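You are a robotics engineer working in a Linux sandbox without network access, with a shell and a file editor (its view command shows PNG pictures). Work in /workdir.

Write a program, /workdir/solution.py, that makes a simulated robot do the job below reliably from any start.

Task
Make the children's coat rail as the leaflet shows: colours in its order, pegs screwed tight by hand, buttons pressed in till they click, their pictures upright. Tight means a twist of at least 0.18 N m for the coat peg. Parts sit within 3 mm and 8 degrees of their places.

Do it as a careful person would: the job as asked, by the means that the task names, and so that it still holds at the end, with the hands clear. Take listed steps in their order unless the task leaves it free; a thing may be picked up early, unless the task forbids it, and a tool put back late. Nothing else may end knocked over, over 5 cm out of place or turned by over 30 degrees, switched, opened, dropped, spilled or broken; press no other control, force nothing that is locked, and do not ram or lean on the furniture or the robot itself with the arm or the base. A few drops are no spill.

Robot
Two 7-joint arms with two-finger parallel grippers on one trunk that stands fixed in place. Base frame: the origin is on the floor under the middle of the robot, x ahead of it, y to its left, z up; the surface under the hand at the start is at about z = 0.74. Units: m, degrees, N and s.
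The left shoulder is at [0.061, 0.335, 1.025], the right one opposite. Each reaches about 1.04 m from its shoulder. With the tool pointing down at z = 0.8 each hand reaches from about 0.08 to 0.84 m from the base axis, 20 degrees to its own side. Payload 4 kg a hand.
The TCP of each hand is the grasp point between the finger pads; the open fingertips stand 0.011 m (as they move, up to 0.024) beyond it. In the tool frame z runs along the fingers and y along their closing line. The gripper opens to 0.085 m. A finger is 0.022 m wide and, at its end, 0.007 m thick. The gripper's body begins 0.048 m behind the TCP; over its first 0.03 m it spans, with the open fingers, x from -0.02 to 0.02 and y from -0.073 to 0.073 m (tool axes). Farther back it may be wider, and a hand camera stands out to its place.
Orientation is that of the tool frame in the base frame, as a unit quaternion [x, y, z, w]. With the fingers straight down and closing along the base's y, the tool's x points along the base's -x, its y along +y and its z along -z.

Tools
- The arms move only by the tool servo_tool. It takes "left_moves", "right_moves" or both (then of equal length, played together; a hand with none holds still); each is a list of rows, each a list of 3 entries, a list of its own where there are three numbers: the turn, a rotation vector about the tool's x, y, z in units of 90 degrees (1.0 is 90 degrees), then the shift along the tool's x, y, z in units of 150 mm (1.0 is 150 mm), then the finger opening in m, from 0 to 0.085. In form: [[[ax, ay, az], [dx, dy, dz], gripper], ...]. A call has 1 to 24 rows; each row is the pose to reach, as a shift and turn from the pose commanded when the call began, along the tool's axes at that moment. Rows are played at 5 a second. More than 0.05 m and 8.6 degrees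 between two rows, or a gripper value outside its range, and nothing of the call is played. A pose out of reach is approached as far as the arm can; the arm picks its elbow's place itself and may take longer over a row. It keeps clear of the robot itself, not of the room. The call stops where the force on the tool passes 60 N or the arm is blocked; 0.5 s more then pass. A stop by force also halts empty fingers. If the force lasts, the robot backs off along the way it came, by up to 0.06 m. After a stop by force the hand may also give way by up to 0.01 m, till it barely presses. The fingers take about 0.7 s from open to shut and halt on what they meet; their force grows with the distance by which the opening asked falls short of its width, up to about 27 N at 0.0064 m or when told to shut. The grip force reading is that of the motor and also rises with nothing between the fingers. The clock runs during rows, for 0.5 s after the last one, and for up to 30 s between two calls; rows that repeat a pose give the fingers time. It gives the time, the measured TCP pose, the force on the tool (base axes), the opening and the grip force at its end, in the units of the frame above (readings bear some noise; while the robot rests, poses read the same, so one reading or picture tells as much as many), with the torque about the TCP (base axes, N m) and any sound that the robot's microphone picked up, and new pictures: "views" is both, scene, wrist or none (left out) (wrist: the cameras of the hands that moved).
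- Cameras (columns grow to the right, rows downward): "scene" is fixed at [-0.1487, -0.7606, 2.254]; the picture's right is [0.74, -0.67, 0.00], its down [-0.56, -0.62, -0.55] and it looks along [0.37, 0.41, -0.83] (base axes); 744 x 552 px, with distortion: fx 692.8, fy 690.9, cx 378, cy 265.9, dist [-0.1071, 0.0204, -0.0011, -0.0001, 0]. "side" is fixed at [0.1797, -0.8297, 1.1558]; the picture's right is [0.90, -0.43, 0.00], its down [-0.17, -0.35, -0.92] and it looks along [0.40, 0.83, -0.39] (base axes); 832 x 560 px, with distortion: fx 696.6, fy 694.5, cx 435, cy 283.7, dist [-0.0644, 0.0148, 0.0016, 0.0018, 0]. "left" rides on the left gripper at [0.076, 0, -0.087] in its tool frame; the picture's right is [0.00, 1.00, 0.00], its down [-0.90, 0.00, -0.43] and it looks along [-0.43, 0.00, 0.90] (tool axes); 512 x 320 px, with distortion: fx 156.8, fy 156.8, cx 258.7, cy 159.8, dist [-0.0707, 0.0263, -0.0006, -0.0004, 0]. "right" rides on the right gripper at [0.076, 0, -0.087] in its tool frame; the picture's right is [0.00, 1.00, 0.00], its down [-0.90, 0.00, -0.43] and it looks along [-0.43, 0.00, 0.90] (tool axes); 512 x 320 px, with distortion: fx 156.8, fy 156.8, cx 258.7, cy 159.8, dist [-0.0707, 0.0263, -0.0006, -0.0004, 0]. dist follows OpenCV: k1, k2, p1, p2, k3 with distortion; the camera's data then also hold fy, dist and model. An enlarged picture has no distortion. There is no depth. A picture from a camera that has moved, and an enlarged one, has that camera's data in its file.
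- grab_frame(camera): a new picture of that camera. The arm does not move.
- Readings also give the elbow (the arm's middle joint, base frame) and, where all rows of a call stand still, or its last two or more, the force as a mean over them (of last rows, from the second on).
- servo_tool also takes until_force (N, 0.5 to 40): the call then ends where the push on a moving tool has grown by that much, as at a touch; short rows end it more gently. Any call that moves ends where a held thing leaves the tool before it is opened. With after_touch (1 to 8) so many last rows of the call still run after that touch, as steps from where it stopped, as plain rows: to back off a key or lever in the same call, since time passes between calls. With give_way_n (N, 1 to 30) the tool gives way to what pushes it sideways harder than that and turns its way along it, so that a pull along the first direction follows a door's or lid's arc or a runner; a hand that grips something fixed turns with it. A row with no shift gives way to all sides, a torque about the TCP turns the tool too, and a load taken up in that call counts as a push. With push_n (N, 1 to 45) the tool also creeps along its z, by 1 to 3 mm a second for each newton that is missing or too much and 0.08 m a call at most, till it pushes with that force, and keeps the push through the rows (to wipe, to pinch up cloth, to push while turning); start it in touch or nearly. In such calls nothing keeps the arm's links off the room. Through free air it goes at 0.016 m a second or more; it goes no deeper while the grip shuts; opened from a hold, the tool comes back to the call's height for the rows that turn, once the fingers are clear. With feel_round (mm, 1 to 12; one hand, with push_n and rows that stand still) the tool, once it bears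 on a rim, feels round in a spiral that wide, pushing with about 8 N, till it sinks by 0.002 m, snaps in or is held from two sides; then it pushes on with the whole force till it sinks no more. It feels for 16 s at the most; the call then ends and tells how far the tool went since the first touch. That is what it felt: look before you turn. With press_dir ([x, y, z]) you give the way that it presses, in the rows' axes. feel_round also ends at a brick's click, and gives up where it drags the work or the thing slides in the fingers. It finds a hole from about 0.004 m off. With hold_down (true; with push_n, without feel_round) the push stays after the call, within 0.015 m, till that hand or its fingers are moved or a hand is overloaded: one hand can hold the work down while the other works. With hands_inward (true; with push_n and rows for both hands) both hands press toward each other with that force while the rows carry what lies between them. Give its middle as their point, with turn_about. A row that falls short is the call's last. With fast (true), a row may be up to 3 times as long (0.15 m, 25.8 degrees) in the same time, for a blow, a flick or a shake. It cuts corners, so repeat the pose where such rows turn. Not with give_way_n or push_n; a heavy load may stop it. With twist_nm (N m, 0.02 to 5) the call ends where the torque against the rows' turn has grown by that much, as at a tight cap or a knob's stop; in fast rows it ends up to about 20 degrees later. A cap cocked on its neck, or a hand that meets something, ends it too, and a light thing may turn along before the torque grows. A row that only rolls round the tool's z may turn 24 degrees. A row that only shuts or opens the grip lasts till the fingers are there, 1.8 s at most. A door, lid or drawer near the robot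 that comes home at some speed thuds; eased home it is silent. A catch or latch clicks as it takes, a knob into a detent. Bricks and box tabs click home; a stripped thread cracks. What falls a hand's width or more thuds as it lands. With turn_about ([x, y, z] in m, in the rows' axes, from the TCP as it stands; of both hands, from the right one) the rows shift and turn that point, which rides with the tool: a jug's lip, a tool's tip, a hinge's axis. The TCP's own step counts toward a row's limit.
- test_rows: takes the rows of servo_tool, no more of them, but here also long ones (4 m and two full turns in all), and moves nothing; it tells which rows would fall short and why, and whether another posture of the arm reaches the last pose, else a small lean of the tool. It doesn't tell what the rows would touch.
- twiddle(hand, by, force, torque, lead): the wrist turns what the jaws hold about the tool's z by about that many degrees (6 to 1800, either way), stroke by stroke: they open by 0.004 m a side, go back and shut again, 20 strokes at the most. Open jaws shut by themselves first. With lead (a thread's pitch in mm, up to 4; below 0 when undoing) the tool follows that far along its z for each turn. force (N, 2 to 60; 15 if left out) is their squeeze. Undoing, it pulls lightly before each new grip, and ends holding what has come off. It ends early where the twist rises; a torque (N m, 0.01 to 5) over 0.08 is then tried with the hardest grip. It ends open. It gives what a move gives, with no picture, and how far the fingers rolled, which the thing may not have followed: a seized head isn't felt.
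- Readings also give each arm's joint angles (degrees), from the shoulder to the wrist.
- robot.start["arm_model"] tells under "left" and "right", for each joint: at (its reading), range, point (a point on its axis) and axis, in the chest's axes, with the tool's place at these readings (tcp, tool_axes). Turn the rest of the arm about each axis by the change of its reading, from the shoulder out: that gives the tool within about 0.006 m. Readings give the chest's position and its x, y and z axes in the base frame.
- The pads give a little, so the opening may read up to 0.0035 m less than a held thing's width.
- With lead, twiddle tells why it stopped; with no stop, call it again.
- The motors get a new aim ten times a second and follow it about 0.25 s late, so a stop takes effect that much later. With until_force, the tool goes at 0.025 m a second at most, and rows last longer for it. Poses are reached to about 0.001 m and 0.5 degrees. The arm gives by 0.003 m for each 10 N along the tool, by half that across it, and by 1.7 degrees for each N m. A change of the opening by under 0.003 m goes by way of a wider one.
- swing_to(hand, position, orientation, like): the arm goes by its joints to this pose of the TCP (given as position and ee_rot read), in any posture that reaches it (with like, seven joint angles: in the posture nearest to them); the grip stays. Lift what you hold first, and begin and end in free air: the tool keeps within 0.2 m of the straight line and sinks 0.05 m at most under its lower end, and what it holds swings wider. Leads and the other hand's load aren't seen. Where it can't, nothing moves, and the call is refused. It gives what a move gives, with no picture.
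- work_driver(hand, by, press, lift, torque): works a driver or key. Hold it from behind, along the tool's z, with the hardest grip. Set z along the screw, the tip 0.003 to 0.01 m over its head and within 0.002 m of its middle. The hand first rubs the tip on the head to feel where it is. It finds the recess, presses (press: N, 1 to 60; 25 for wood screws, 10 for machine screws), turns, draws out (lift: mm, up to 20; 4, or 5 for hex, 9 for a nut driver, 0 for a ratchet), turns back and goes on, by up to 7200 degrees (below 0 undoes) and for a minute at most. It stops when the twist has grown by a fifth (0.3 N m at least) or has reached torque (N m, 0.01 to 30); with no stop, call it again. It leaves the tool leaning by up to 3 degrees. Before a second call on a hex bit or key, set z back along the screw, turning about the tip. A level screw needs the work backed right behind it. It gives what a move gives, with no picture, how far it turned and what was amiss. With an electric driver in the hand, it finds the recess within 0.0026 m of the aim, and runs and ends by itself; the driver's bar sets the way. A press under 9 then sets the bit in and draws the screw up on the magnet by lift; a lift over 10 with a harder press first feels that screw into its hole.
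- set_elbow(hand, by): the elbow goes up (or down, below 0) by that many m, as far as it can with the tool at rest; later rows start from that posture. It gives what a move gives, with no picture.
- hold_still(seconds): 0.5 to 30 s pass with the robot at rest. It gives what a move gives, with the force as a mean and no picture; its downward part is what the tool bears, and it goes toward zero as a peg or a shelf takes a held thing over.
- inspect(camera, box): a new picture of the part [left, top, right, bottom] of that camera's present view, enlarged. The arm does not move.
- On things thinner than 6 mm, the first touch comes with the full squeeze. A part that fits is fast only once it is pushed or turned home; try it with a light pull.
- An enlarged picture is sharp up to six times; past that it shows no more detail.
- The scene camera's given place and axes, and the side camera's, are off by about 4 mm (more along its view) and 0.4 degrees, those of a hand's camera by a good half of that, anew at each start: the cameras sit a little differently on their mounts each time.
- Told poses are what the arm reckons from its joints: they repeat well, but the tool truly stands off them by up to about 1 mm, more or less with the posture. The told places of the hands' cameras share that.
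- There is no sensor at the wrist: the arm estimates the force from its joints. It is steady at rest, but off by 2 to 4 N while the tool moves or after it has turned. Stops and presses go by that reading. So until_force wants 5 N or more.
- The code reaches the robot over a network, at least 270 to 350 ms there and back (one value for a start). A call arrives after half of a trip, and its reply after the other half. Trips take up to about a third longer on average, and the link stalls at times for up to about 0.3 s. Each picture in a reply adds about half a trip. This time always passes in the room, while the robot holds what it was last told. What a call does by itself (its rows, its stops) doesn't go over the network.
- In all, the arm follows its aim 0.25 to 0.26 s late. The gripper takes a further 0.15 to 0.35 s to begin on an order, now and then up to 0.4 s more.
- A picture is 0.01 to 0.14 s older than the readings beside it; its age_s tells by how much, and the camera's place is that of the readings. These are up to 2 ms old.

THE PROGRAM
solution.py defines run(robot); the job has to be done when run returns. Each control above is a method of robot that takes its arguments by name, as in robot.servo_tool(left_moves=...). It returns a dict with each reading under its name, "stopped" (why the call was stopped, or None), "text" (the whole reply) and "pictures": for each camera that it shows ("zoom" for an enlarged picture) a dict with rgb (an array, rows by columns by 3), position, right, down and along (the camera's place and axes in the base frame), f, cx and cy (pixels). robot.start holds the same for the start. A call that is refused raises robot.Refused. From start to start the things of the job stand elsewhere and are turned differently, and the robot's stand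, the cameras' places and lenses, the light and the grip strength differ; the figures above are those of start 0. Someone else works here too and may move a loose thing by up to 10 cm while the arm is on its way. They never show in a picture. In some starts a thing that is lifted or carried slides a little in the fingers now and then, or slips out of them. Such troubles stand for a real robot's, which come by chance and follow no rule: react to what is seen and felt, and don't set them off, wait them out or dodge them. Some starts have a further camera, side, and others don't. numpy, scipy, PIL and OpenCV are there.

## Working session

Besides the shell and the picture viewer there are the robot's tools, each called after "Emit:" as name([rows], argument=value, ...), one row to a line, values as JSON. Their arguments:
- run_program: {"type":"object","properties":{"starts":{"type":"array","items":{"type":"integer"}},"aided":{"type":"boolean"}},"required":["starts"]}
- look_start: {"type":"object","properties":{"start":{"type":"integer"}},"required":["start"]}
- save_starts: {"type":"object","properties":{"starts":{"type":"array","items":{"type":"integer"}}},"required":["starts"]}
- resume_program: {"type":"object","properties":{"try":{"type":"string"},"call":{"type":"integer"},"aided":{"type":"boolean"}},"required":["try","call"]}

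Start 0 reads:
time: 0.0
left_position: [0.4482, 0.1021, 1.0365]
left_ee_rot: [-0.001, 1.0, 0.0, 0.0]
left_force: [0.0, 0.0, 0.0]
left_wrist_torque: [0.0, 0.0, 0.0]
left_gripper_width: 0.0851
left_finger_force: 0.1
left_joint angles: [8.6, 23.5, -32.6, 82.6, 12.7, 77.6, 138.2]
left_elbow: [0.223, 0.3119, 1.412]
right_position: [0.4506, -0.3041, 1.0743]
right_ee_rot: [0.0, 1.0, 0.0, 0.0]
right_force: [0.0, 0.0, 0.0]
right_wrist_torque: [0.0, 0.0, 0.0]
right_gripper_width: 0.0851
right_finger_force: 0.0
right_joint angles: [-46.9, 33.2, -85.6, 87.2, 33.1, 89.9, 142.1]
right_elbow: [0.2059, -0.5022, 1.3809]
chest position: [-0.0002, 0.0, 1.0248]
chest axes: [[1.0, 0.0004, 0.0], [-0.0004, 1.0, 0.0], [0.0, 0.0, 1.0]]
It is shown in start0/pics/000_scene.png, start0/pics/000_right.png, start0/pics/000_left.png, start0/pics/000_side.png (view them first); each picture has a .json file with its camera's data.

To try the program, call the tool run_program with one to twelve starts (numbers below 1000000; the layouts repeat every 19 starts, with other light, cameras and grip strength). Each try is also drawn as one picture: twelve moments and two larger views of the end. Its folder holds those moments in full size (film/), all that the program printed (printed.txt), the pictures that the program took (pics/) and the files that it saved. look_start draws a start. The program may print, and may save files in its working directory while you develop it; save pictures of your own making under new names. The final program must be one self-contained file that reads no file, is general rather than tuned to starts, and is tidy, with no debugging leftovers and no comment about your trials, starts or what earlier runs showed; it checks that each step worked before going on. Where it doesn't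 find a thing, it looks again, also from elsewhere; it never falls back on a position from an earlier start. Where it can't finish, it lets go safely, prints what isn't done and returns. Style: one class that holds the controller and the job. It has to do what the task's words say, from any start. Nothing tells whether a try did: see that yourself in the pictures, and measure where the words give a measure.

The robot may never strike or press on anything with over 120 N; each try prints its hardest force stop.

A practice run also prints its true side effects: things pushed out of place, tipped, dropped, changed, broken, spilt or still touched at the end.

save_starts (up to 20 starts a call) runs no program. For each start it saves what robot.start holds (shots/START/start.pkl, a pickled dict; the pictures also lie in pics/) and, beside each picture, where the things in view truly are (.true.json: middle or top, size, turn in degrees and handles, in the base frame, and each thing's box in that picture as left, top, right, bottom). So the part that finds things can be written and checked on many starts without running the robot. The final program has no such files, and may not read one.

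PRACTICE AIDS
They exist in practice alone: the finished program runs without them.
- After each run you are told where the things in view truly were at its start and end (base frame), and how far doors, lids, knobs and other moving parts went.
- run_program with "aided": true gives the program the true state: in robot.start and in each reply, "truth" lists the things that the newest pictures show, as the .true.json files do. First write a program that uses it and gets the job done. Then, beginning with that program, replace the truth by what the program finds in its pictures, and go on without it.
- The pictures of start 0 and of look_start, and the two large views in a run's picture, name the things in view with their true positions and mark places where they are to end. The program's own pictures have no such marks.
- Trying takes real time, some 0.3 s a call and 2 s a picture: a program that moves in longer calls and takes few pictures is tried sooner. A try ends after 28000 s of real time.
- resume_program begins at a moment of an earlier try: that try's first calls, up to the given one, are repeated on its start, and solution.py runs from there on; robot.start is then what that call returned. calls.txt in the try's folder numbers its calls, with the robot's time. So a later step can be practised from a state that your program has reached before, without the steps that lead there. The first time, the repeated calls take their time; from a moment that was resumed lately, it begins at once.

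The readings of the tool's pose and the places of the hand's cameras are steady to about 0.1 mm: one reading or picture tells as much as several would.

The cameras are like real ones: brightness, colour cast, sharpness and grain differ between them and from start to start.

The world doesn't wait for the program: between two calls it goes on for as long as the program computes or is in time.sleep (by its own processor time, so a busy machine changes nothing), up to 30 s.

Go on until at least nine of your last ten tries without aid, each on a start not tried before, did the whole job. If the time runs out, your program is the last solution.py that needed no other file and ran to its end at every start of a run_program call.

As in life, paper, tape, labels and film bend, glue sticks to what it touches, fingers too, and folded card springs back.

```bash
cd /workdir; ls -laR . | head -50; cat start0/pics/*.json; nproc; free -g
```

```text
.:
total 16
drwxr-xr-x  4 agent agent 4096 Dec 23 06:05 .
drwxr-xr-x 22 root  root  4096 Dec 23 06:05 ..
drwxr-xr-x  2 agent agent 4096 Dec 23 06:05 pics
drwxr-xr-x  3 agent agent 4096 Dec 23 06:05 start0

./pics:
total 8
drwxr-xr-x 2 agent agent 4096 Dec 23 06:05 .
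drwxr-xr-x 4 agent agent 4096 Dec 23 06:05 ..

./start0:
total 12
drwxr-xr-x 3 agent agent 4096 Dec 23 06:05 .
drwxr-xr-x 4 agent agent 4096 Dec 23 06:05 ..
drwxr-xr-x 2 agent agent 4096 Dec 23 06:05 pics

./start0/pics:
total 1864
drwxr-xr-x 2 agent agent   4096 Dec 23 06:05 .
drwxr-xr-x 3 agent agent   4096 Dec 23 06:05 ..
-rw-r--r-- 1 agent agent    277 Jan  1  1970 000_left.json
-rw-r--r-- 1 agent agent 209368 Jan  1  1970 000_left.png
-rw-r--r-- 1 agent agent    276 Jan  1  1970 000_right.json
-rw-r--r-- 1 agent agent 229973 Jan  1  1970 000_right.png
-rw-r--r-- 1 agent agent    279 Jan  1  1970 000_scene.json
-rw-r--r-- 1 agent agent 703582 Jan  1  1970 000_scene.png
-rw-r--r-- 1 agent agent    277 Jan  1  1970 000_side.json
-rw-r--r-- 1 agent agent 729993 Jan  1  1970 000_side.png
{"position": [0.3733, 0.1016, 1.1237], "right": [-0.0004, 1.0, -0.0008], "down": [0.9023, 0.0008, 0.4311], "along": [0.4311, -0.0006, -0.9023], "f": 156.8, "cx": 258.7, "cy": 159.8, "fy": 156.8, "dist": [-0.0707, 0.0263, -0.0006, -0.0004, 0], "model": "radial", "age_s": 0.123}{"position": [0.373, -0.304, 1.1625], "right": [0.0004, 1.0, -0.0006], "down": [0.9021, -0.0002, 0.4316], "along": [0.4316, -0.0007, -0.9021], "f": 156.8, "cx": 258.7, "cy": 159.8, "fy": 156.8, "dist": [-0.0707, 0.0263, -0.0006, -0.0004, 0], "model": "radial", "age_s": 0.107}{"position": [-0.1487, -0.7606, 2.254], "right": [0.7417, -0.6708, 0.0], "down": [-0.5582, -0.6172, -0.5544], "along": [0.3719, 0.4112, -0.8322], "f": 692.8, "cx": 378.0, "cy": 265.9, "fy": 690.9, "dist": [-0.1071, 0.0204, -0.0011, -0.0001, 0], "model": "radial", "age_s": 0.119}{"position": [0.1797, -0.8297, 1.1558], "right": [0.9015, -0.4327, 0.0], "down": [-0.1682, -0.3504, -0.9214], "along": [0.3987, 0.8307, -0.3886], "f": 696.6, "cx": 435.0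, "cy": 283.7, "fy": 694.5, "dist": [-0.0644, 0.0148, 0.0016, 0.0018, 0], "model": "radial", "age_s": 0.128}2
               total        used        free      shared  buff/cache   available
Mem:               3           0           3           0           0           3
Swap:              0           0           0
```

View /workdir/start0/pics/000_scene.png

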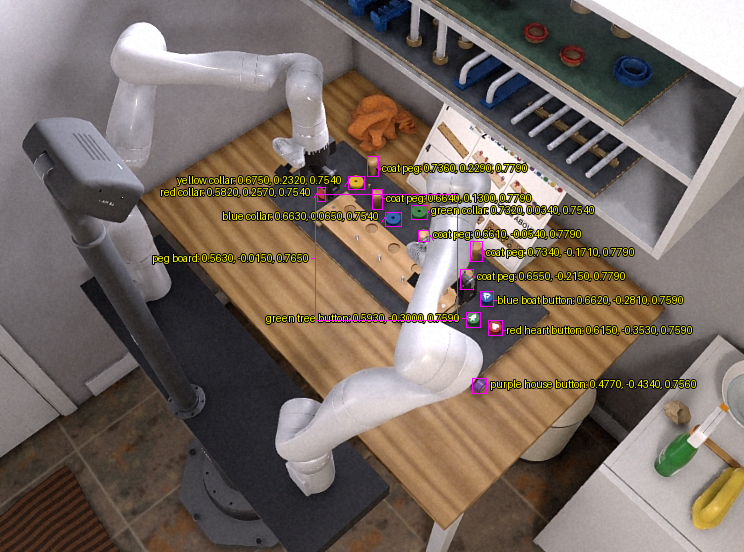

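View /workdir/start0/pics/000_right.png

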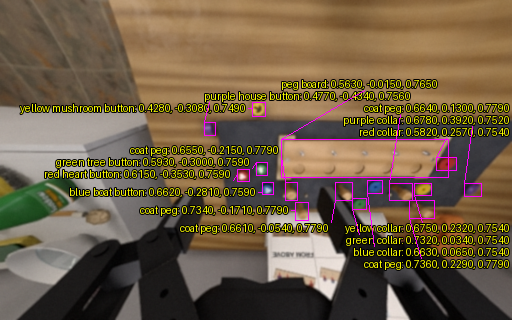

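View /workdir/start0/pics/000_left.png

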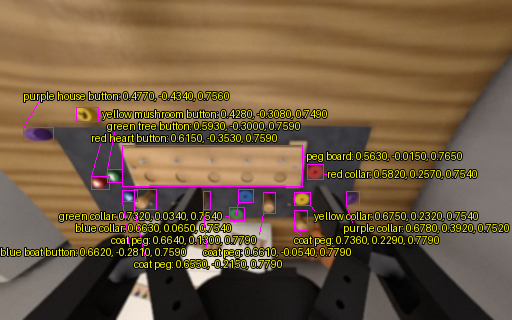

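View /workdir/start0/pics/000_side.png

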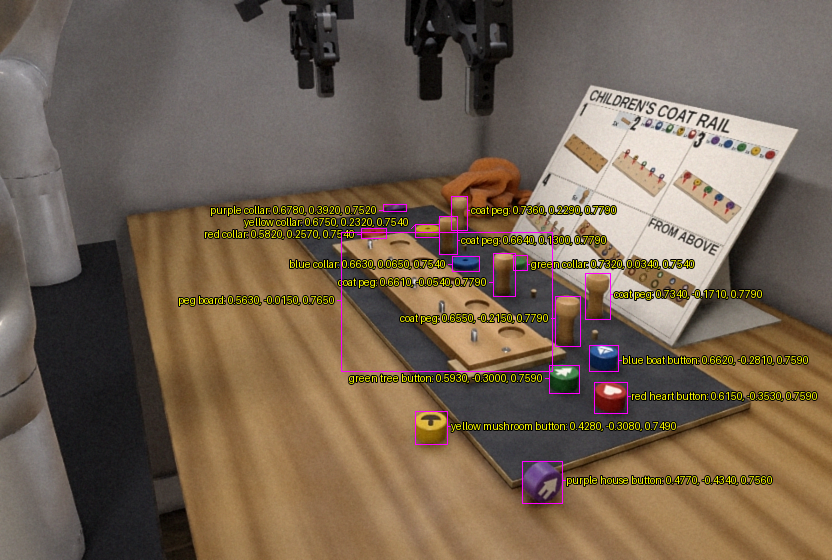

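Emit:
save_starts(starts=[0,1,2,3,4,5,6,7,8,9,10,11,12,13,14,15,16,17,18])

```text
shots/0: start.pkl, pics/000_scene.true.json, pics/000_right.true.json, pics/000_left.true.json, pics/000_side.true.json
shots/1: start.pkl, pics/000_scene.true.json, pics/000_right.true.json, pics/000_left.true.json, pics/000_side.true.json
shots/2: start.pkl, pics/000_scene.true.json, pics/000_right.true.json, pics/000_left.true.json, pics/000_side.true.json
shots/3: start.pkl, pics/000_scene.true.json, pics/000_right.true.json, pics/000_left.true.json, pics/000_side.true.json
shots/4: start.pkl, pics/000_scene.true.json, pics/000_right.true.json, pics/000_left.true.json, pics/000_side.true.json
shots/5: start.pkl, pics/000_scene.true.json, pics/000_right.true.json, pics/000_left.true.json, pics/000_side.true.json
shots/6: start.pkl, pics/000_scene.true.json, pics/000_right.true.json, pics/000_left.true.json, pics/000_side.true.json
shots/7: start.pkl, pics/000_scene.true.json, pics/000_right.true.json, pics/000_left.true.json, pics/000_side.true.json
shots/8: start.pkl, pics/000_scene.true.json, pics/000_right.true.json, pics/000_left.true.json, pics/000_side.true.json
shots/9: start.pkl, pics/000_scene.true.json, pics/000_right.true.json, pics/000_left.true.json, pics/000_side.true.json
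shots/10: start.pkl, pics/000_scene.true.json, pics/000_right.true.json, pics/000_left.true.json, pics/000_side.true.json
shots/11: start.pkl, pics/000_scene.true.json, pics/000_right.true.json, pics/000_left.true.json, pics/000_side.true.json
shots/12: start.pkl, pics/000_scene.true.json, pics/000_right.true.json, pics/000_left.true.json, pics/000_side.true.json
shots/13: start.pkl, pics/000_scene.true.json, pics/000_right.true.json, pics/000_left.true.json, pics/000_side.true.json
shots/14: start.pkl, pics/000_scene.true.json, pics/000_right.true.json, pics/000_left.true.json, pics/000_side.true.json
shots/15: start.pkl, pics/000_scene.true.json, pics/000_right.true.json, pics/000_left.true.json, pics/000_side.true.json
shots/16: start.pkl, pics/000_scene.true.json, pics/000_right.true.json, pics/000_left.true.json, pics/000_side.true.json
shots/17: start.pkl, pics/000_scene.true.json, pics/000_right.true.json, pics/000_left.true.json, pics/000_side.true.json
shots/18: start.pkl, pics/000_scene.true.json, pics/000_right.true.json, pics/000_left.true.json, pics/000_side.true.json
```

```bash
cd /workdir; ls shots/0 shots/0/pics; cat shots/0/pics/000_side.true.json; python3 -c "
import pickle
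d=pickle.load(open('shots/0/start.pkl','rb'))
for k,v in d.items():
    if k=='pictures':
        for c,p in v.items(): print(c,{a:(b.shape if a=='rgb' else b) for a,b in p.items()})
    else: print(k,v)
"; python3 -c "import cv2,scipy,numpy,sys;print(cv2.__version__,scipy.__version__,numpy.__version__,sys.version)"; pip list 2>/dev/null
```

```text
shots/0:
pics
start.pkl

shots/0/pics:
000_left.json
000_left.png
000_left.true.json
000_right.json
000_right.png
000_right.true.json
000_scene.json
000_scene.png
000_scene.true.json
000_side.json
000_side.png
000_side.true.json
{"time_s": 0.0, "things": [{"name": "red collar", "centre": [0.582, 0.257, 0.754], "size": [0.044, 0.044, 0.008], "yaw": 179.0, "tilt": 0, "foot_top_z": [0.75, 0.758], "box": [361, 228, 386, 238]}, {"name": "yellow collar", "centre": [0.675, 0.232, 0.754], "size": [0.044, 0.044, 0.008], "yaw": -102.0, "tilt": 0, "foot_top_z": [0.75, 0.758], "box": [415, 224, 439, 237]}, {"name": "green collar", "centre": [0.732, 0.034, 0.754], "size": [0.044, 0.044, 0.008], "yaw": -91.0, "tilt": 0, "foot_top_z": [0.75, 0.758], "box": [513, 255, 527, 270]}, {"name": "blue collar", "centre": [0.663, 0.065, 0.754], "size": [0.044, 0.044, 0.008], "yaw": -2.0, "tilt": 0, "foot_top_z": [0.75, 0.758], "box": [452, 256, 479, 271]}, {"name": "purple collar", "centre": [0.678, 0.392, 0.752], "size": [0.044, 0.044, 0.008], "yaw": -179.0, "tilt": 21, "foot_top_z": [0.74, 0.764], "box": [383, 204, 406, 211]}, {"name": "coat peg", "centre": [0.736, 0.229, 0.779], "size": [0.03, 0.03, 0.059], "yaw": 57.0, "tilt": 0, "foot_top_z": [0.75, 0.809], "box": [451, 196, 467, 230]}, {"name": "red heart button", "centre": [0.615, -0.353, 0.759], "size": [0.032, 0.032, 0.018], "yaw": 172.0, "tilt": 0, "foot_top_z": [0.75, 0.768], "box": [594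, 382, 627, 413]}, {"name": "coat peg", "centre": [0.664, 0.13, 0.779], "size": [0.03, 0.03, 0.059], "yaw": 110.0, "tilt": 0, "foot_top_z": [0.75, 0.809], "box": [439, 216, 457, 254]}, {"name": "yellow mushroom button", "centre": [0.428, -0.308, 0.749], "size": [0.032, 0.032, 0.018], "yaw": -27.0, "tilt": 0, "foot_top_z": [0.74, 0.758], "box": [415, 411, 447, 444]}, {"name": "coat peg", "centre": [0.661, -0.054, 0.779], "size": [0.03, 0.03, 0.059], "yaw": 94.0, "tilt": 0, "foot_top_z": [0.75, 0.809], "box": [493, 253, 515, 296]}, {"name": "green tree button", "centre": [0.593, -0.3, 0.759], "size": [0.032, 0.032, 0.018], "yaw": -80.0, "tilt": 0, "foot_top_z": [0.75, 0.768], "box": [549, 365, 579, 393]}, {"name": "coat peg", "centre": [0.734, -0.171, 0.779], "size": [0.03, 0.03, 0.059], "yaw": -120.0, "tilt": 0, "foot_top_z": [0.75, 0.809], "box": [585, 273, 610, 319]}, {"name": "blue boat button", "centre": [0.662, -0.281, 0.759], "size": [0.032, 0.032, 0.018], "yaw": 125.0, "tilt": 0, "foot_top_z": [0.75, 0.768], "box": [589, 345, 618, 371]}, {"name": "coat peg", "centre": [0.655, -0.215, 0.779], "size": [0.03, 0.03, 0.059], "yaw": 12.0, "tilt": 0, "foot_top_z": [0.75, 0.809], "box": [555, 296, 580, 346]}, {"name": "purple house button", "centre": [0.477, -0.434, 0.756], "size": [0.032, 0.032, 0.018], "yaw": 5.0, "tilt": 90, "foot_top_z": [0.733, 0.779], "box": [522, 461, 562, 503]}, {"name": "peg board", "centre": [0.563, -0.015, 0.765], "size": [0.45, 0.112, 0.031], "yaw": -90.0, "tilt": 0, "foot_top_z": [0.75, 0.781], "box": [341, 232, 552, 371]}]}stopped None
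text time: 0.0
left_position: [0.4482, 0.1021, 1.0365]
left_ee_rot: [-0.001, 1.0, 0.0, 0.0]
left_force: [0.0, 0.0, 0.0]
left_wrist_torque: [0.0, 0.0, 0.0]
left_gripper_width: 0.0851
left_finger_force: 0.1
left_joint angles: [8.6, 23.5, -32.6, 82.6, 12.7, 77.6, 138.2]
left_elbow: [0.223, 0.3119, 1.412]
right_position: [0.4506, -0.3041, 1.0743]
right_ee_rot: [0.0, 1.0, 0.0, 0.0]
right_force: [0.0, 0.0, 0.0]
right_wrist_torque: [0.0, 0.0, 0.0]
right_gripper_width: 0.0851
right_finger_force: 0.0
right_joint angles: [-46.9, 33.2, -85.6, 87.2, 33.1, 89.9, 142.1]
right_elbow: [0.2059, -0.5022, 1.3809]
chest position: [-0.0002, 0.0, 1.0248]
chest axes: [[1.0, 0.0004, 0.0], [-0.0004, 1.0, 0.0], [0.0, 0.0, 1.0]]
time 0.0
left_position [0.4482, 0.1021, 1.0365]
left_ee_rot [-0.001, 1.0, 0.0, 0.0]
left_force [0.0, 0.0, 0.0]
left_wrist_torque [0.0, 0.0, 0.0]
left_gripper_width 0.0851
left_finger_force 0.1
left_joint angles [8.6, 23.5, -32.6, 82.6, 12.7, 77.6, 138.2]
left_elbow [0.223, 0.3119, 1.412]
right_position [0.4506, -0.3041, 1.0743]
right_ee_rot [0.0, 1.0, 0.0, 0.0]
right_force [0.0, 0.0, 0.0]
right_wrist_torque [0.0, 0.0, 0.0]
right_gripper_width 0.0851
right_finger_force 0.0
right_joint angles [-46.9, 33.2, -85.6, 87.2, 33.1, 89.9, 142.1]
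right_elbow [0.2059, -0.5022, 1.3809]
chest position [-0.0002, 0.0, 1.0248]
chest axes [[1.0, 0.0004, 0.0], [-0.0004, 1.0, 0.0], [0.0, 0.0, 1.0]]
scene {'position': array([-0.1487, -0.7606,  2.254 ]), 'right': array([ 0.7417, -0.6708,  0.    ]), 'down': array([-0.5582, -0.6172, -0.5544]), 'along': array([ 0.3719,  0.4112, -0.8322]), 'f': 692.8, 'cx': 378.0, 'cy': 265.9, 'fy': 690.9, 'dist': array([-1.071e-01,  2.040e-02, -1.100e-03, -1.000e-04,  0.000e+00]), 'model': 'radial', 'age_s': 0.119, 'rgb': (552, 744, 3)}
right {'position': array([ 0.373 , -0.304 ,  1.1625]), 'right': array([ 4.e-04,  1.e+00, -6.e-04]), 'down': array([ 9.021e-01, -2.000e-04,  4.316e-01]), 'along': array([ 4.316e-01, -7.000e-04, -9.021e-01]), 'f': 156.8, 'cx': 258.7, 'cy': 159.8, 'fy': 156.8, 'dist': array([-0.0707,  0.0263, -0.0006, -0.0004,  0.    ]), 'model': 'radial', 'age_s': 0.107, 'rgb': (320, 512, 3)}
left {'position': array([0.3733, 0.1016, 1.1237]), 'right': array([-4.e-04,  1.e+00, -8.e-04]), 'down': array([9.023e-01, 8.000e-04, 4.311e-01]), 'along': array([ 4.311e-01, -6.000e-04, -9.023e-01]), 'f': 156.8, 'cx': 258.7, 'cy': 159.8, 'fy': 156.8, 'dist': array([-0.0707,  0.0263, -0.0006, -0.0004,  0.    ]), 'model': 'radial', 'age_s': 0.123, 'rgb': (320, 512, 3)}
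side {'position': array([ 0.1797, -0.8297,  1.1558]), 'right': array([ 0.9015, -0.4327,  0.    ]), 'down': array([-0.1682, -0.3504, -0.9214]), 'along': array([ 0.3987,  0.8307, -0.3886]), 'f': 696.6, 'cx': 435.0, 'cy': 283.7, 'fy': 694.5, 'dist': array([-0.0644,  0.0148,  0.0016,  0.0018,  0.    ]), 'model': 'radial', 'age_s': 0.128, 'rgb': (560, 832, 3)}
arm_model {'left': {'at': [8.64, 23.47, -32.57, 82.6, 12.67, 77.58, 138.2], 'range': [[-175.0, 175.0], [-126.0, 126.0], [-175.0, 175.0], [2.0, 145.0], [-175.0, 175.0], [-117.0, 117.0], [-175.0, 175.0]], 'point': [[0.06, 0.33, -0.1284], [0.0608, 0.3353, 0.0], [0.1446, 0.329, 0.193], [0.2235, 0.3116, 0.3873], [0.3714, 0.1712, 0.3439], [0.4485, 0.1021, 0.3212], [0.4484, 0.1019, 0.1537]], 'axis': [[0.0, 0.0, -1.0], [0.1502, 0.9887, 0.0], [0.3937, -0.0598, 0.9173], [0.6147, 0.7591, -0.2144], [0.7285, -0.6506, -0.2147], [0.6661, 0.7459, -0.0002], [0.0001, -0.0003, -1.0]], 'slides': [False, False, False, False, False, False, False], 'tcp': [0.4484, 0.1019, 0.0117], 'tool_axes': [[-1.0, -0.0006, -0.0001], [-0.0006, 1.0, -0.0003], [0.0001, -0.0003, -1.0]]}, 'right': {'at': [-46.9, 33.15, -85.59, 87.17, 33.06, 89.93, 142.14], 'range': [[-175.0, 175.0], [-126.0, 126.0], [-175.0, 175.0], [2.0, 145.0], [-175.0, 175.0], [-117.0, 117.0], [-175.0, 175.0]], 'point': [[0.06, -0.33, -0.1284], [0.0561, -0.3337, 0.0], [0.13, -0.422, 0.1761], [0.2054, -0.5018, 0.3557], [0.3666, -0.3696, 0.3591], [0.4501, -0.3045, 0.359], [0.4501, -0.3043, 0.1915]], 'axis': [[0.0, 0.0, 1.0], [0.7302, 0.6833, 0.0], [-0.3737, 0.3993, -0.8372], [-0.5143, 0.662, 0.5453], [-0.7894, -0.6139, 0.0007], [-0.6139, 0.7894, -0.0003], [-0.0007, -0.0001, 1.0]], 'slides': [False, False, False, False, False, False, False], 'tcp': [0.4502, -0.3043, 0.0495], 'tool_axes': [[-1.0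, -0.0001, -0.0007], [-0.0001, 1.0, 0.0001], [0.0007, 0.0001, -1.0]]}}
4.12.0 1.16.1 2.3.5 3.13.15 (main, Aug  5 2026, 12:25:43) [GCC 15.3.0]
```

```bash
cd /workdir; cat > tools_truth.py <<'E'
import json,glob,sys
def truth(s):
    T={}
    for f in sorted(glob.glob(f'shots/{s}/pics/*.true.json')):
        for t in json.load(open(f))['things']:
            T[(t['name'],tuple(t['centre']))]=t
    return sorted(T.values(),key=lambda t:t['name'].split()[-1]+t['name'])
if __name__=='__main__':
    for s in sys.argv[1:]:
        print('--',s)
        for t in truth(s): print('  ',t['name'],t['centre'],t['size'],t['yaw'],t['tilt'],t['foot_top_z'])
E
python3 tools_truth.py 1 2 3 4 5 6; python3 -c "
import cv2,numpy as np
for c in ['scene','side']:
  for g in range(0,19,6):
    ims=[cv2.resize(cv2.imread(f'shots/{s}/pics/000_{c}.png'),(744,552)) if s<19 else np.zeros((552,744,3),np.uint8) for s in range(g,g+6)]
    cv2.imwrite(f'/tmp/m_{c}_{g}.png',np.vstack([np.hstack(ims[:3]),np.hstack(ims[3:])]))
"
```

```text
-- 1
   peg board [0.613, -0.065, 0.765] [0.45, 0.112, 0.031] -90.0 0 [0.75, 0.781]
   blue boat button [0.717, -0.335, 0.759] [0.032, 0.032, 0.018] 71.0 0 [0.75, 0.768]
   green tree button [0.624, -0.353, 0.759] [0.032, 0.032, 0.018] -5.0 0 [0.75, 0.768]
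   purple house button [0.554, -0.482, 0.749] [0.032, 0.032, 0.018] -58.0 0 [0.74, 0.758]
   red heart button [0.716, -0.407, 0.759] [0.032, 0.032, 0.018] 100.0 0 [0.75, 0.768]
   yellow mushroom button [0.531, -0.376, 0.759] [0.032, 0.032, 0.018] 0.0 0 [0.75, 0.768]
   blue collar [0.752, 0.327, 0.754] [0.044, 0.044, 0.008] -64.0 0 [0.75, 0.758]
   green collar [0.582, 0.268, 0.754] [0.044, 0.044, 0.008] 104.0 0 [0.75, 0.758]
   purple collar [0.635, 0.409, 0.744] [0.044, 0.044, 0.008] -39.0 0 [0.74, 0.748]
   red collar [0.473, 0.326, 0.744] [0.044, 0.044, 0.008] -115.0 0 [0.74, 0.748]
   yellow collar [0.501, 0.025, 0.752] [0.044, 0.044, 0.008] 14.0 22 [0.738, 0.766]
   coat peg [0.78, 0.149, 0.779] [0.03, 0.03, 0.059] -62.0 0 [0.75, 0.809]
   coat peg [0.768, 0.094, 0.779] [0.03, 0.03, 0.059] -6.0 0 [0.75, 0.809]
   coat peg [0.756, -0.107, 0.779] [0.03, 0.03, 0.059] 54.0 0 [0.75, 0.809]
   coat peg [0.797, -0.255, 0.779] [0.03, 0.03, 0.059] -113.0 0 [0.75, 0.809]
   coat peg [0.743, -0.275, 0.779] [0.03, 0.03, 0.059] -90.0 0 [0.75, 0.809]
-- 2
   peg board [0.563, 0.035, 0.765] [0.45, 0.112, 0.031] -90.0 0 [0.75, 0.781]
   blue boat button [0.765, -0.264, 0.756] [0.032, 0.032, 0.018] 179.0 35 [0.739, 0.773]
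   green tree button [0.605, -0.24, 0.759] [0.032, 0.032, 0.018] -99.0 0 [0.75, 0.768]
   purple house button [0.572, -0.352, 0.759] [0.032, 0.032, 0.018] 23.0 0 [0.75, 0.768]
   red heart button [0.644, -0.374, 0.755] [0.032, 0.032, 0.018] 149.0 29 [0.736, 0.774]
   yellow mushroom button [0.535, -0.233, 0.759] [0.032, 0.032, 0.018] 57.0 0 [0.75, 0.768]
   blue collar [0.681, 0.103, 0.754] [0.044, 0.044, 0.008] -18.0 0 [0.75, 0.758]
   green collar [0.418, 0.153, 0.744] [0.044, 0.044, 0.008] -27.0 0 [0.74, 0.748]
   purple collar [0.632, 0.486, 0.744] [0.044, 0.044, 0.008] 0.0 0 [0.74, 0.748]
   red collar [0.723, 0.387, 0.754] [0.044, 0.044, 0.008] 51.0 0 [0.75, 0.758]
   yellow collar [0.622, 0.381, 0.754] [0.044, 0.044, 0.008] -127.0 0 [0.75, 0.758]
   coat peg [0.752, 0.254, 0.779] [0.03, 0.03, 0.059] -18.0 0 [0.75, 0.809]
   coat peg [0.742, 0.168, 0.779] [0.03, 0.03, 0.059] -20.0 0 [0.75, 0.809]
   coat peg [0.685, -0.073, 0.779] [0.03, 0.03, 0.059] 127.0 0 [0.75, 0.809]
   coat peg [0.729, -0.126, 0.779] [0.03, 0.03, 0.059] 14.0 0 [0.75, 0.809]
   coat peg [0.786, -0.206, 0.769] [0.03, 0.03, 0.059] 78.0 0 [0.74, 0.799]
-- 3
   peg board [0.563, 0.035, 0.765] [0.45, 0.112, 0.031] -90.0 0 [0.75, 0.781]
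   blue boat button [0.65, -0.261, 0.759] [0.032, 0.032, 0.018] 61.0 0 [0.75, 0.768]
   green tree button [0.568, -0.271, 0.759] [0.032, 0.032, 0.018] 29.0 0 [0.75, 0.768]
   purple house button [0.527, -0.334, 0.759] [0.032, 0.032, 0.018] 44.0 0 [0.75, 0.768]
   red heart button [0.631, -0.35, 0.759] [0.032, 0.032, 0.018] 119.0 0 [0.75, 0.768]
   yellow mushroom button [0.448, -0.194, 0.755] [0.032, 0.032, 0.018] -172.0 29 [0.738, 0.771]
   blue collar [0.578, 0.423, 0.754] [0.044, 0.044, 0.008] -124.0 0 [0.75, 0.758]
   green collar [0.562, 0.315, 0.754] [0.044, 0.044, 0.008] 10.0 0 [0.75, 0.758]
   purple collar [0.722, 0.439, 0.753] [0.044, 0.044, 0.008] -133.0 25 [0.736, 0.77]
   red collar [0.404, 0.313, 0.744] [0.044, 0.044, 0.008] 147.0 0 [0.74, 0.748]
   yellow collar [0.396, 0.124, 0.744] [0.044, 0.044, 0.008] -93.0 0 [0.74, 0.748]
   coat peg [0.688, 0.317, 0.779] [0.03, 0.03, 0.059] 129.0 0 [0.75, 0.809]
   coat peg [0.669, 0.154, 0.779] [0.03, 0.03, 0.059] 58.0 0 [0.75, 0.809]
   coat peg [0.653, -0.038, 0.779] [0.03, 0.03, 0.059] 119.0 0 [0.75, 0.809]
   coat peg [0.748, -0.11, 0.779] [0.03, 0.03, 0.059] 23.0 0 [0.75, 0.809]
   coat peg [0.693, -0.175, 0.779] [0.03, 0.03, 0.059] -90.0 0 [0.75, 0.809]
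-- 4
   peg board [0.563, -0.015, 0.765] [0.45, 0.112, 0.031] -90.0 0 [0.75, 0.781]
   blue boat button [0.718, -0.306, 0.759] [0.032, 0.032, 0.018] -27.0 0 [0.75, 0.768]
   green tree button [0.593, -0.3, 0.759] [0.032, 0.032, 0.018] -80.0 0 [0.75, 0.768]
   purple house button [0.528, -0.39, 0.759] [0.032, 0.032, 0.018] 178.0 0 [0.75, 0.768]
   red heart button [0.611, -0.413, 0.759] [0.032, 0.032, 0.018] 53.0 0 [0.75, 0.768]
   yellow mushroom button [0.538, -0.34, 0.759] [0.032, 0.032, 0.018] -161.0 0 [0.75, 0.768]
   blue collar [0.678, 0.009, 0.754] [0.044, 0.044, 0.008] -154.0 0 [0.75, 0.758]
   green collar [0.717, 0.369, 0.754] [0.044, 0.044, 0.008] 65.0 0 [0.75, 0.758]
   purple collar [0.449, 0.251, 0.751] [0.044, 0.044, 0.008] -135.0 21 [0.736, 0.766]
   red collar [0.672, 0.138, 0.754] [0.044, 0.044, 0.008] 162.0 0 [0.75, 0.758]
   yellow collar [0.643, 0.349, 0.754] [0.044, 0.044, 0.008] 114.0 0 [0.75, 0.758]
   coat peg [0.737, 0.254, 0.779] [0.03, 0.03, 0.059] 75.0 0 [0.75, 0.809]
   coat peg [0.744, 0.083, 0.779] [0.03, 0.03, 0.059] -163.0 0 [0.75, 0.809]
   coat peg [0.658, -0.097, 0.779] [0.03, 0.03, 0.059] -31.0 0 [0.75, 0.809]
   coat peg [0.728, -0.165, 0.779] [0.03, 0.03, 0.059] -74.0 0 [0.75, 0.809]
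   coat peg [0.692, -0.249, 0.779] [0.03, 0.03, 0.059] -179.0 0 [0.75, 0.809]
-- 5
   peg board [0.613, 0.035, 0.765] [0.45, 0.112, 0.031] -90.0 0 [0.75, 0.781]
   blue boat button [0.718, -0.25, 0.759] [0.032, 0.032, 0.018] -50.0 0 [0.75, 0.768]
   green tree button [0.643, -0.25, 0.759] [0.032, 0.032, 0.018] -80.0 0 [0.75, 0.768]
   purple house button [0.497, -0.27, 0.754] [0.032, 0.032, 0.018] 165.0 26 [0.738, 0.771]
   red heart button [0.674, -0.344, 0.759] [0.032, 0.032, 0.018] -148.0 0 [0.75, 0.768]
   yellow mushroom button [0.512, -0.191, 0.759] [0.032, 0.032, 0.018] -142.0 0 [0.75, 0.768]
   blue collar [0.452, 0.468, 0.744] [0.044, 0.044, 0.008] -108.0 0 [0.74, 0.748]
   green collar [0.605, 0.395, 0.754] [0.044, 0.044, 0.008] -5.0 0 [0.75, 0.758]
   purple collar [0.678, 0.434, 0.754] [0.044, 0.044, 0.008] -136.0 0 [0.75, 0.759]
   red collar [0.533, 0.363, 0.754] [0.044, 0.044, 0.008] -65.0 0 [0.75, 0.758]
   yellow collar [0.741, 0.334, 0.754] [0.044, 0.044, 0.008] -55.0 0 [0.75, 0.758]
   coat peg [0.776, 0.241, 0.779] [0.03, 0.03, 0.059] 0.0 0 [0.75, 0.809]
   coat peg [0.769, 0.19, 0.779] [0.03, 0.03, 0.059] 56.0 0 [0.75, 0.809]
   coat peg [0.704, -0.032, 0.779] [0.03, 0.03, 0.059] -17.0 0 [0.75, 0.809]
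   coat peg [0.728, -0.122, 0.779] [0.03, 0.03, 0.059] 1.0 0 [0.75, 0.809]
   coat peg [0.743, -0.175, 0.779] [0.03, 0.03, 0.059] -90.0 0 [0.75, 0.809]
-- 6
   peg board [0.563, 0.085, 0.765] [0.45, 0.112, 0.031] -90.0 0 [0.75, 0.781]
   blue boat button [0.718, -0.266, 0.759] [0.032, 0.032, 0.018] 104.0 0 [0.75, 0.768]
   green tree button [0.597, -0.218, 0.759] [0.032, 0.032, 0.018] 83.0 0 [0.75, 0.768]
   purple house button [0.498, -0.335, 0.749] [0.032, 0.032, 0.018] -145.0 0 [0.74, 0.758]
   red heart button [0.655, -0.357, 0.749] [0.032, 0.032, 0.018] -160.0 0 [0.74, 0.758]
   yellow mushroom button [0.517, -0.178, 0.759] [0.032, 0.032, 0.018] -80.0 0 [0.75, 0.768]
   blue collar [0.683, 0.102, 0.754] [0.044, 0.044, 0.008] -28.0 0 [0.75, 0.758]
   green collar [0.616, 0.41, 0.754] [0.044, 0.044, 0.008] 8.0 0 [0.75, 0.758]
   purple collar [0.611, 0.551, 0.744] [0.044, 0.044, 0.008] 126.0 0 [0.74, 0.748]
   red collar [0.742, 0.362, 0.754] [0.044, 0.044, 0.008] -99.0 0 [0.75, 0.758]
   yellow collar [0.454, 0.468, 0.753] [0.044, 0.044, 0.008] -168.0 26 [0.738, 0.768]
   coat peg [0.743, 0.256, 0.779] [0.03, 0.03, 0.059] -143.0 0 [0.75, 0.809]
   coat peg [0.75, 0.11, 0.779] [0.03, 0.03, 0.059] 22.0 0 [0.75, 0.809]
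   coat peg [0.751, -0.041, 0.779] [0.03, 0.03, 0.059] -141.0 0 [0.75, 0.809]
   coat peg [0.677, -0.089, 0.779] [0.03, 0.03, 0.059] 19.0 0 [0.75, 0.809]
   coat peg [0.738, -0.152, 0.779] [0.03, 0.03, 0.059] -40.0 0 [0.75, 0.809]
```

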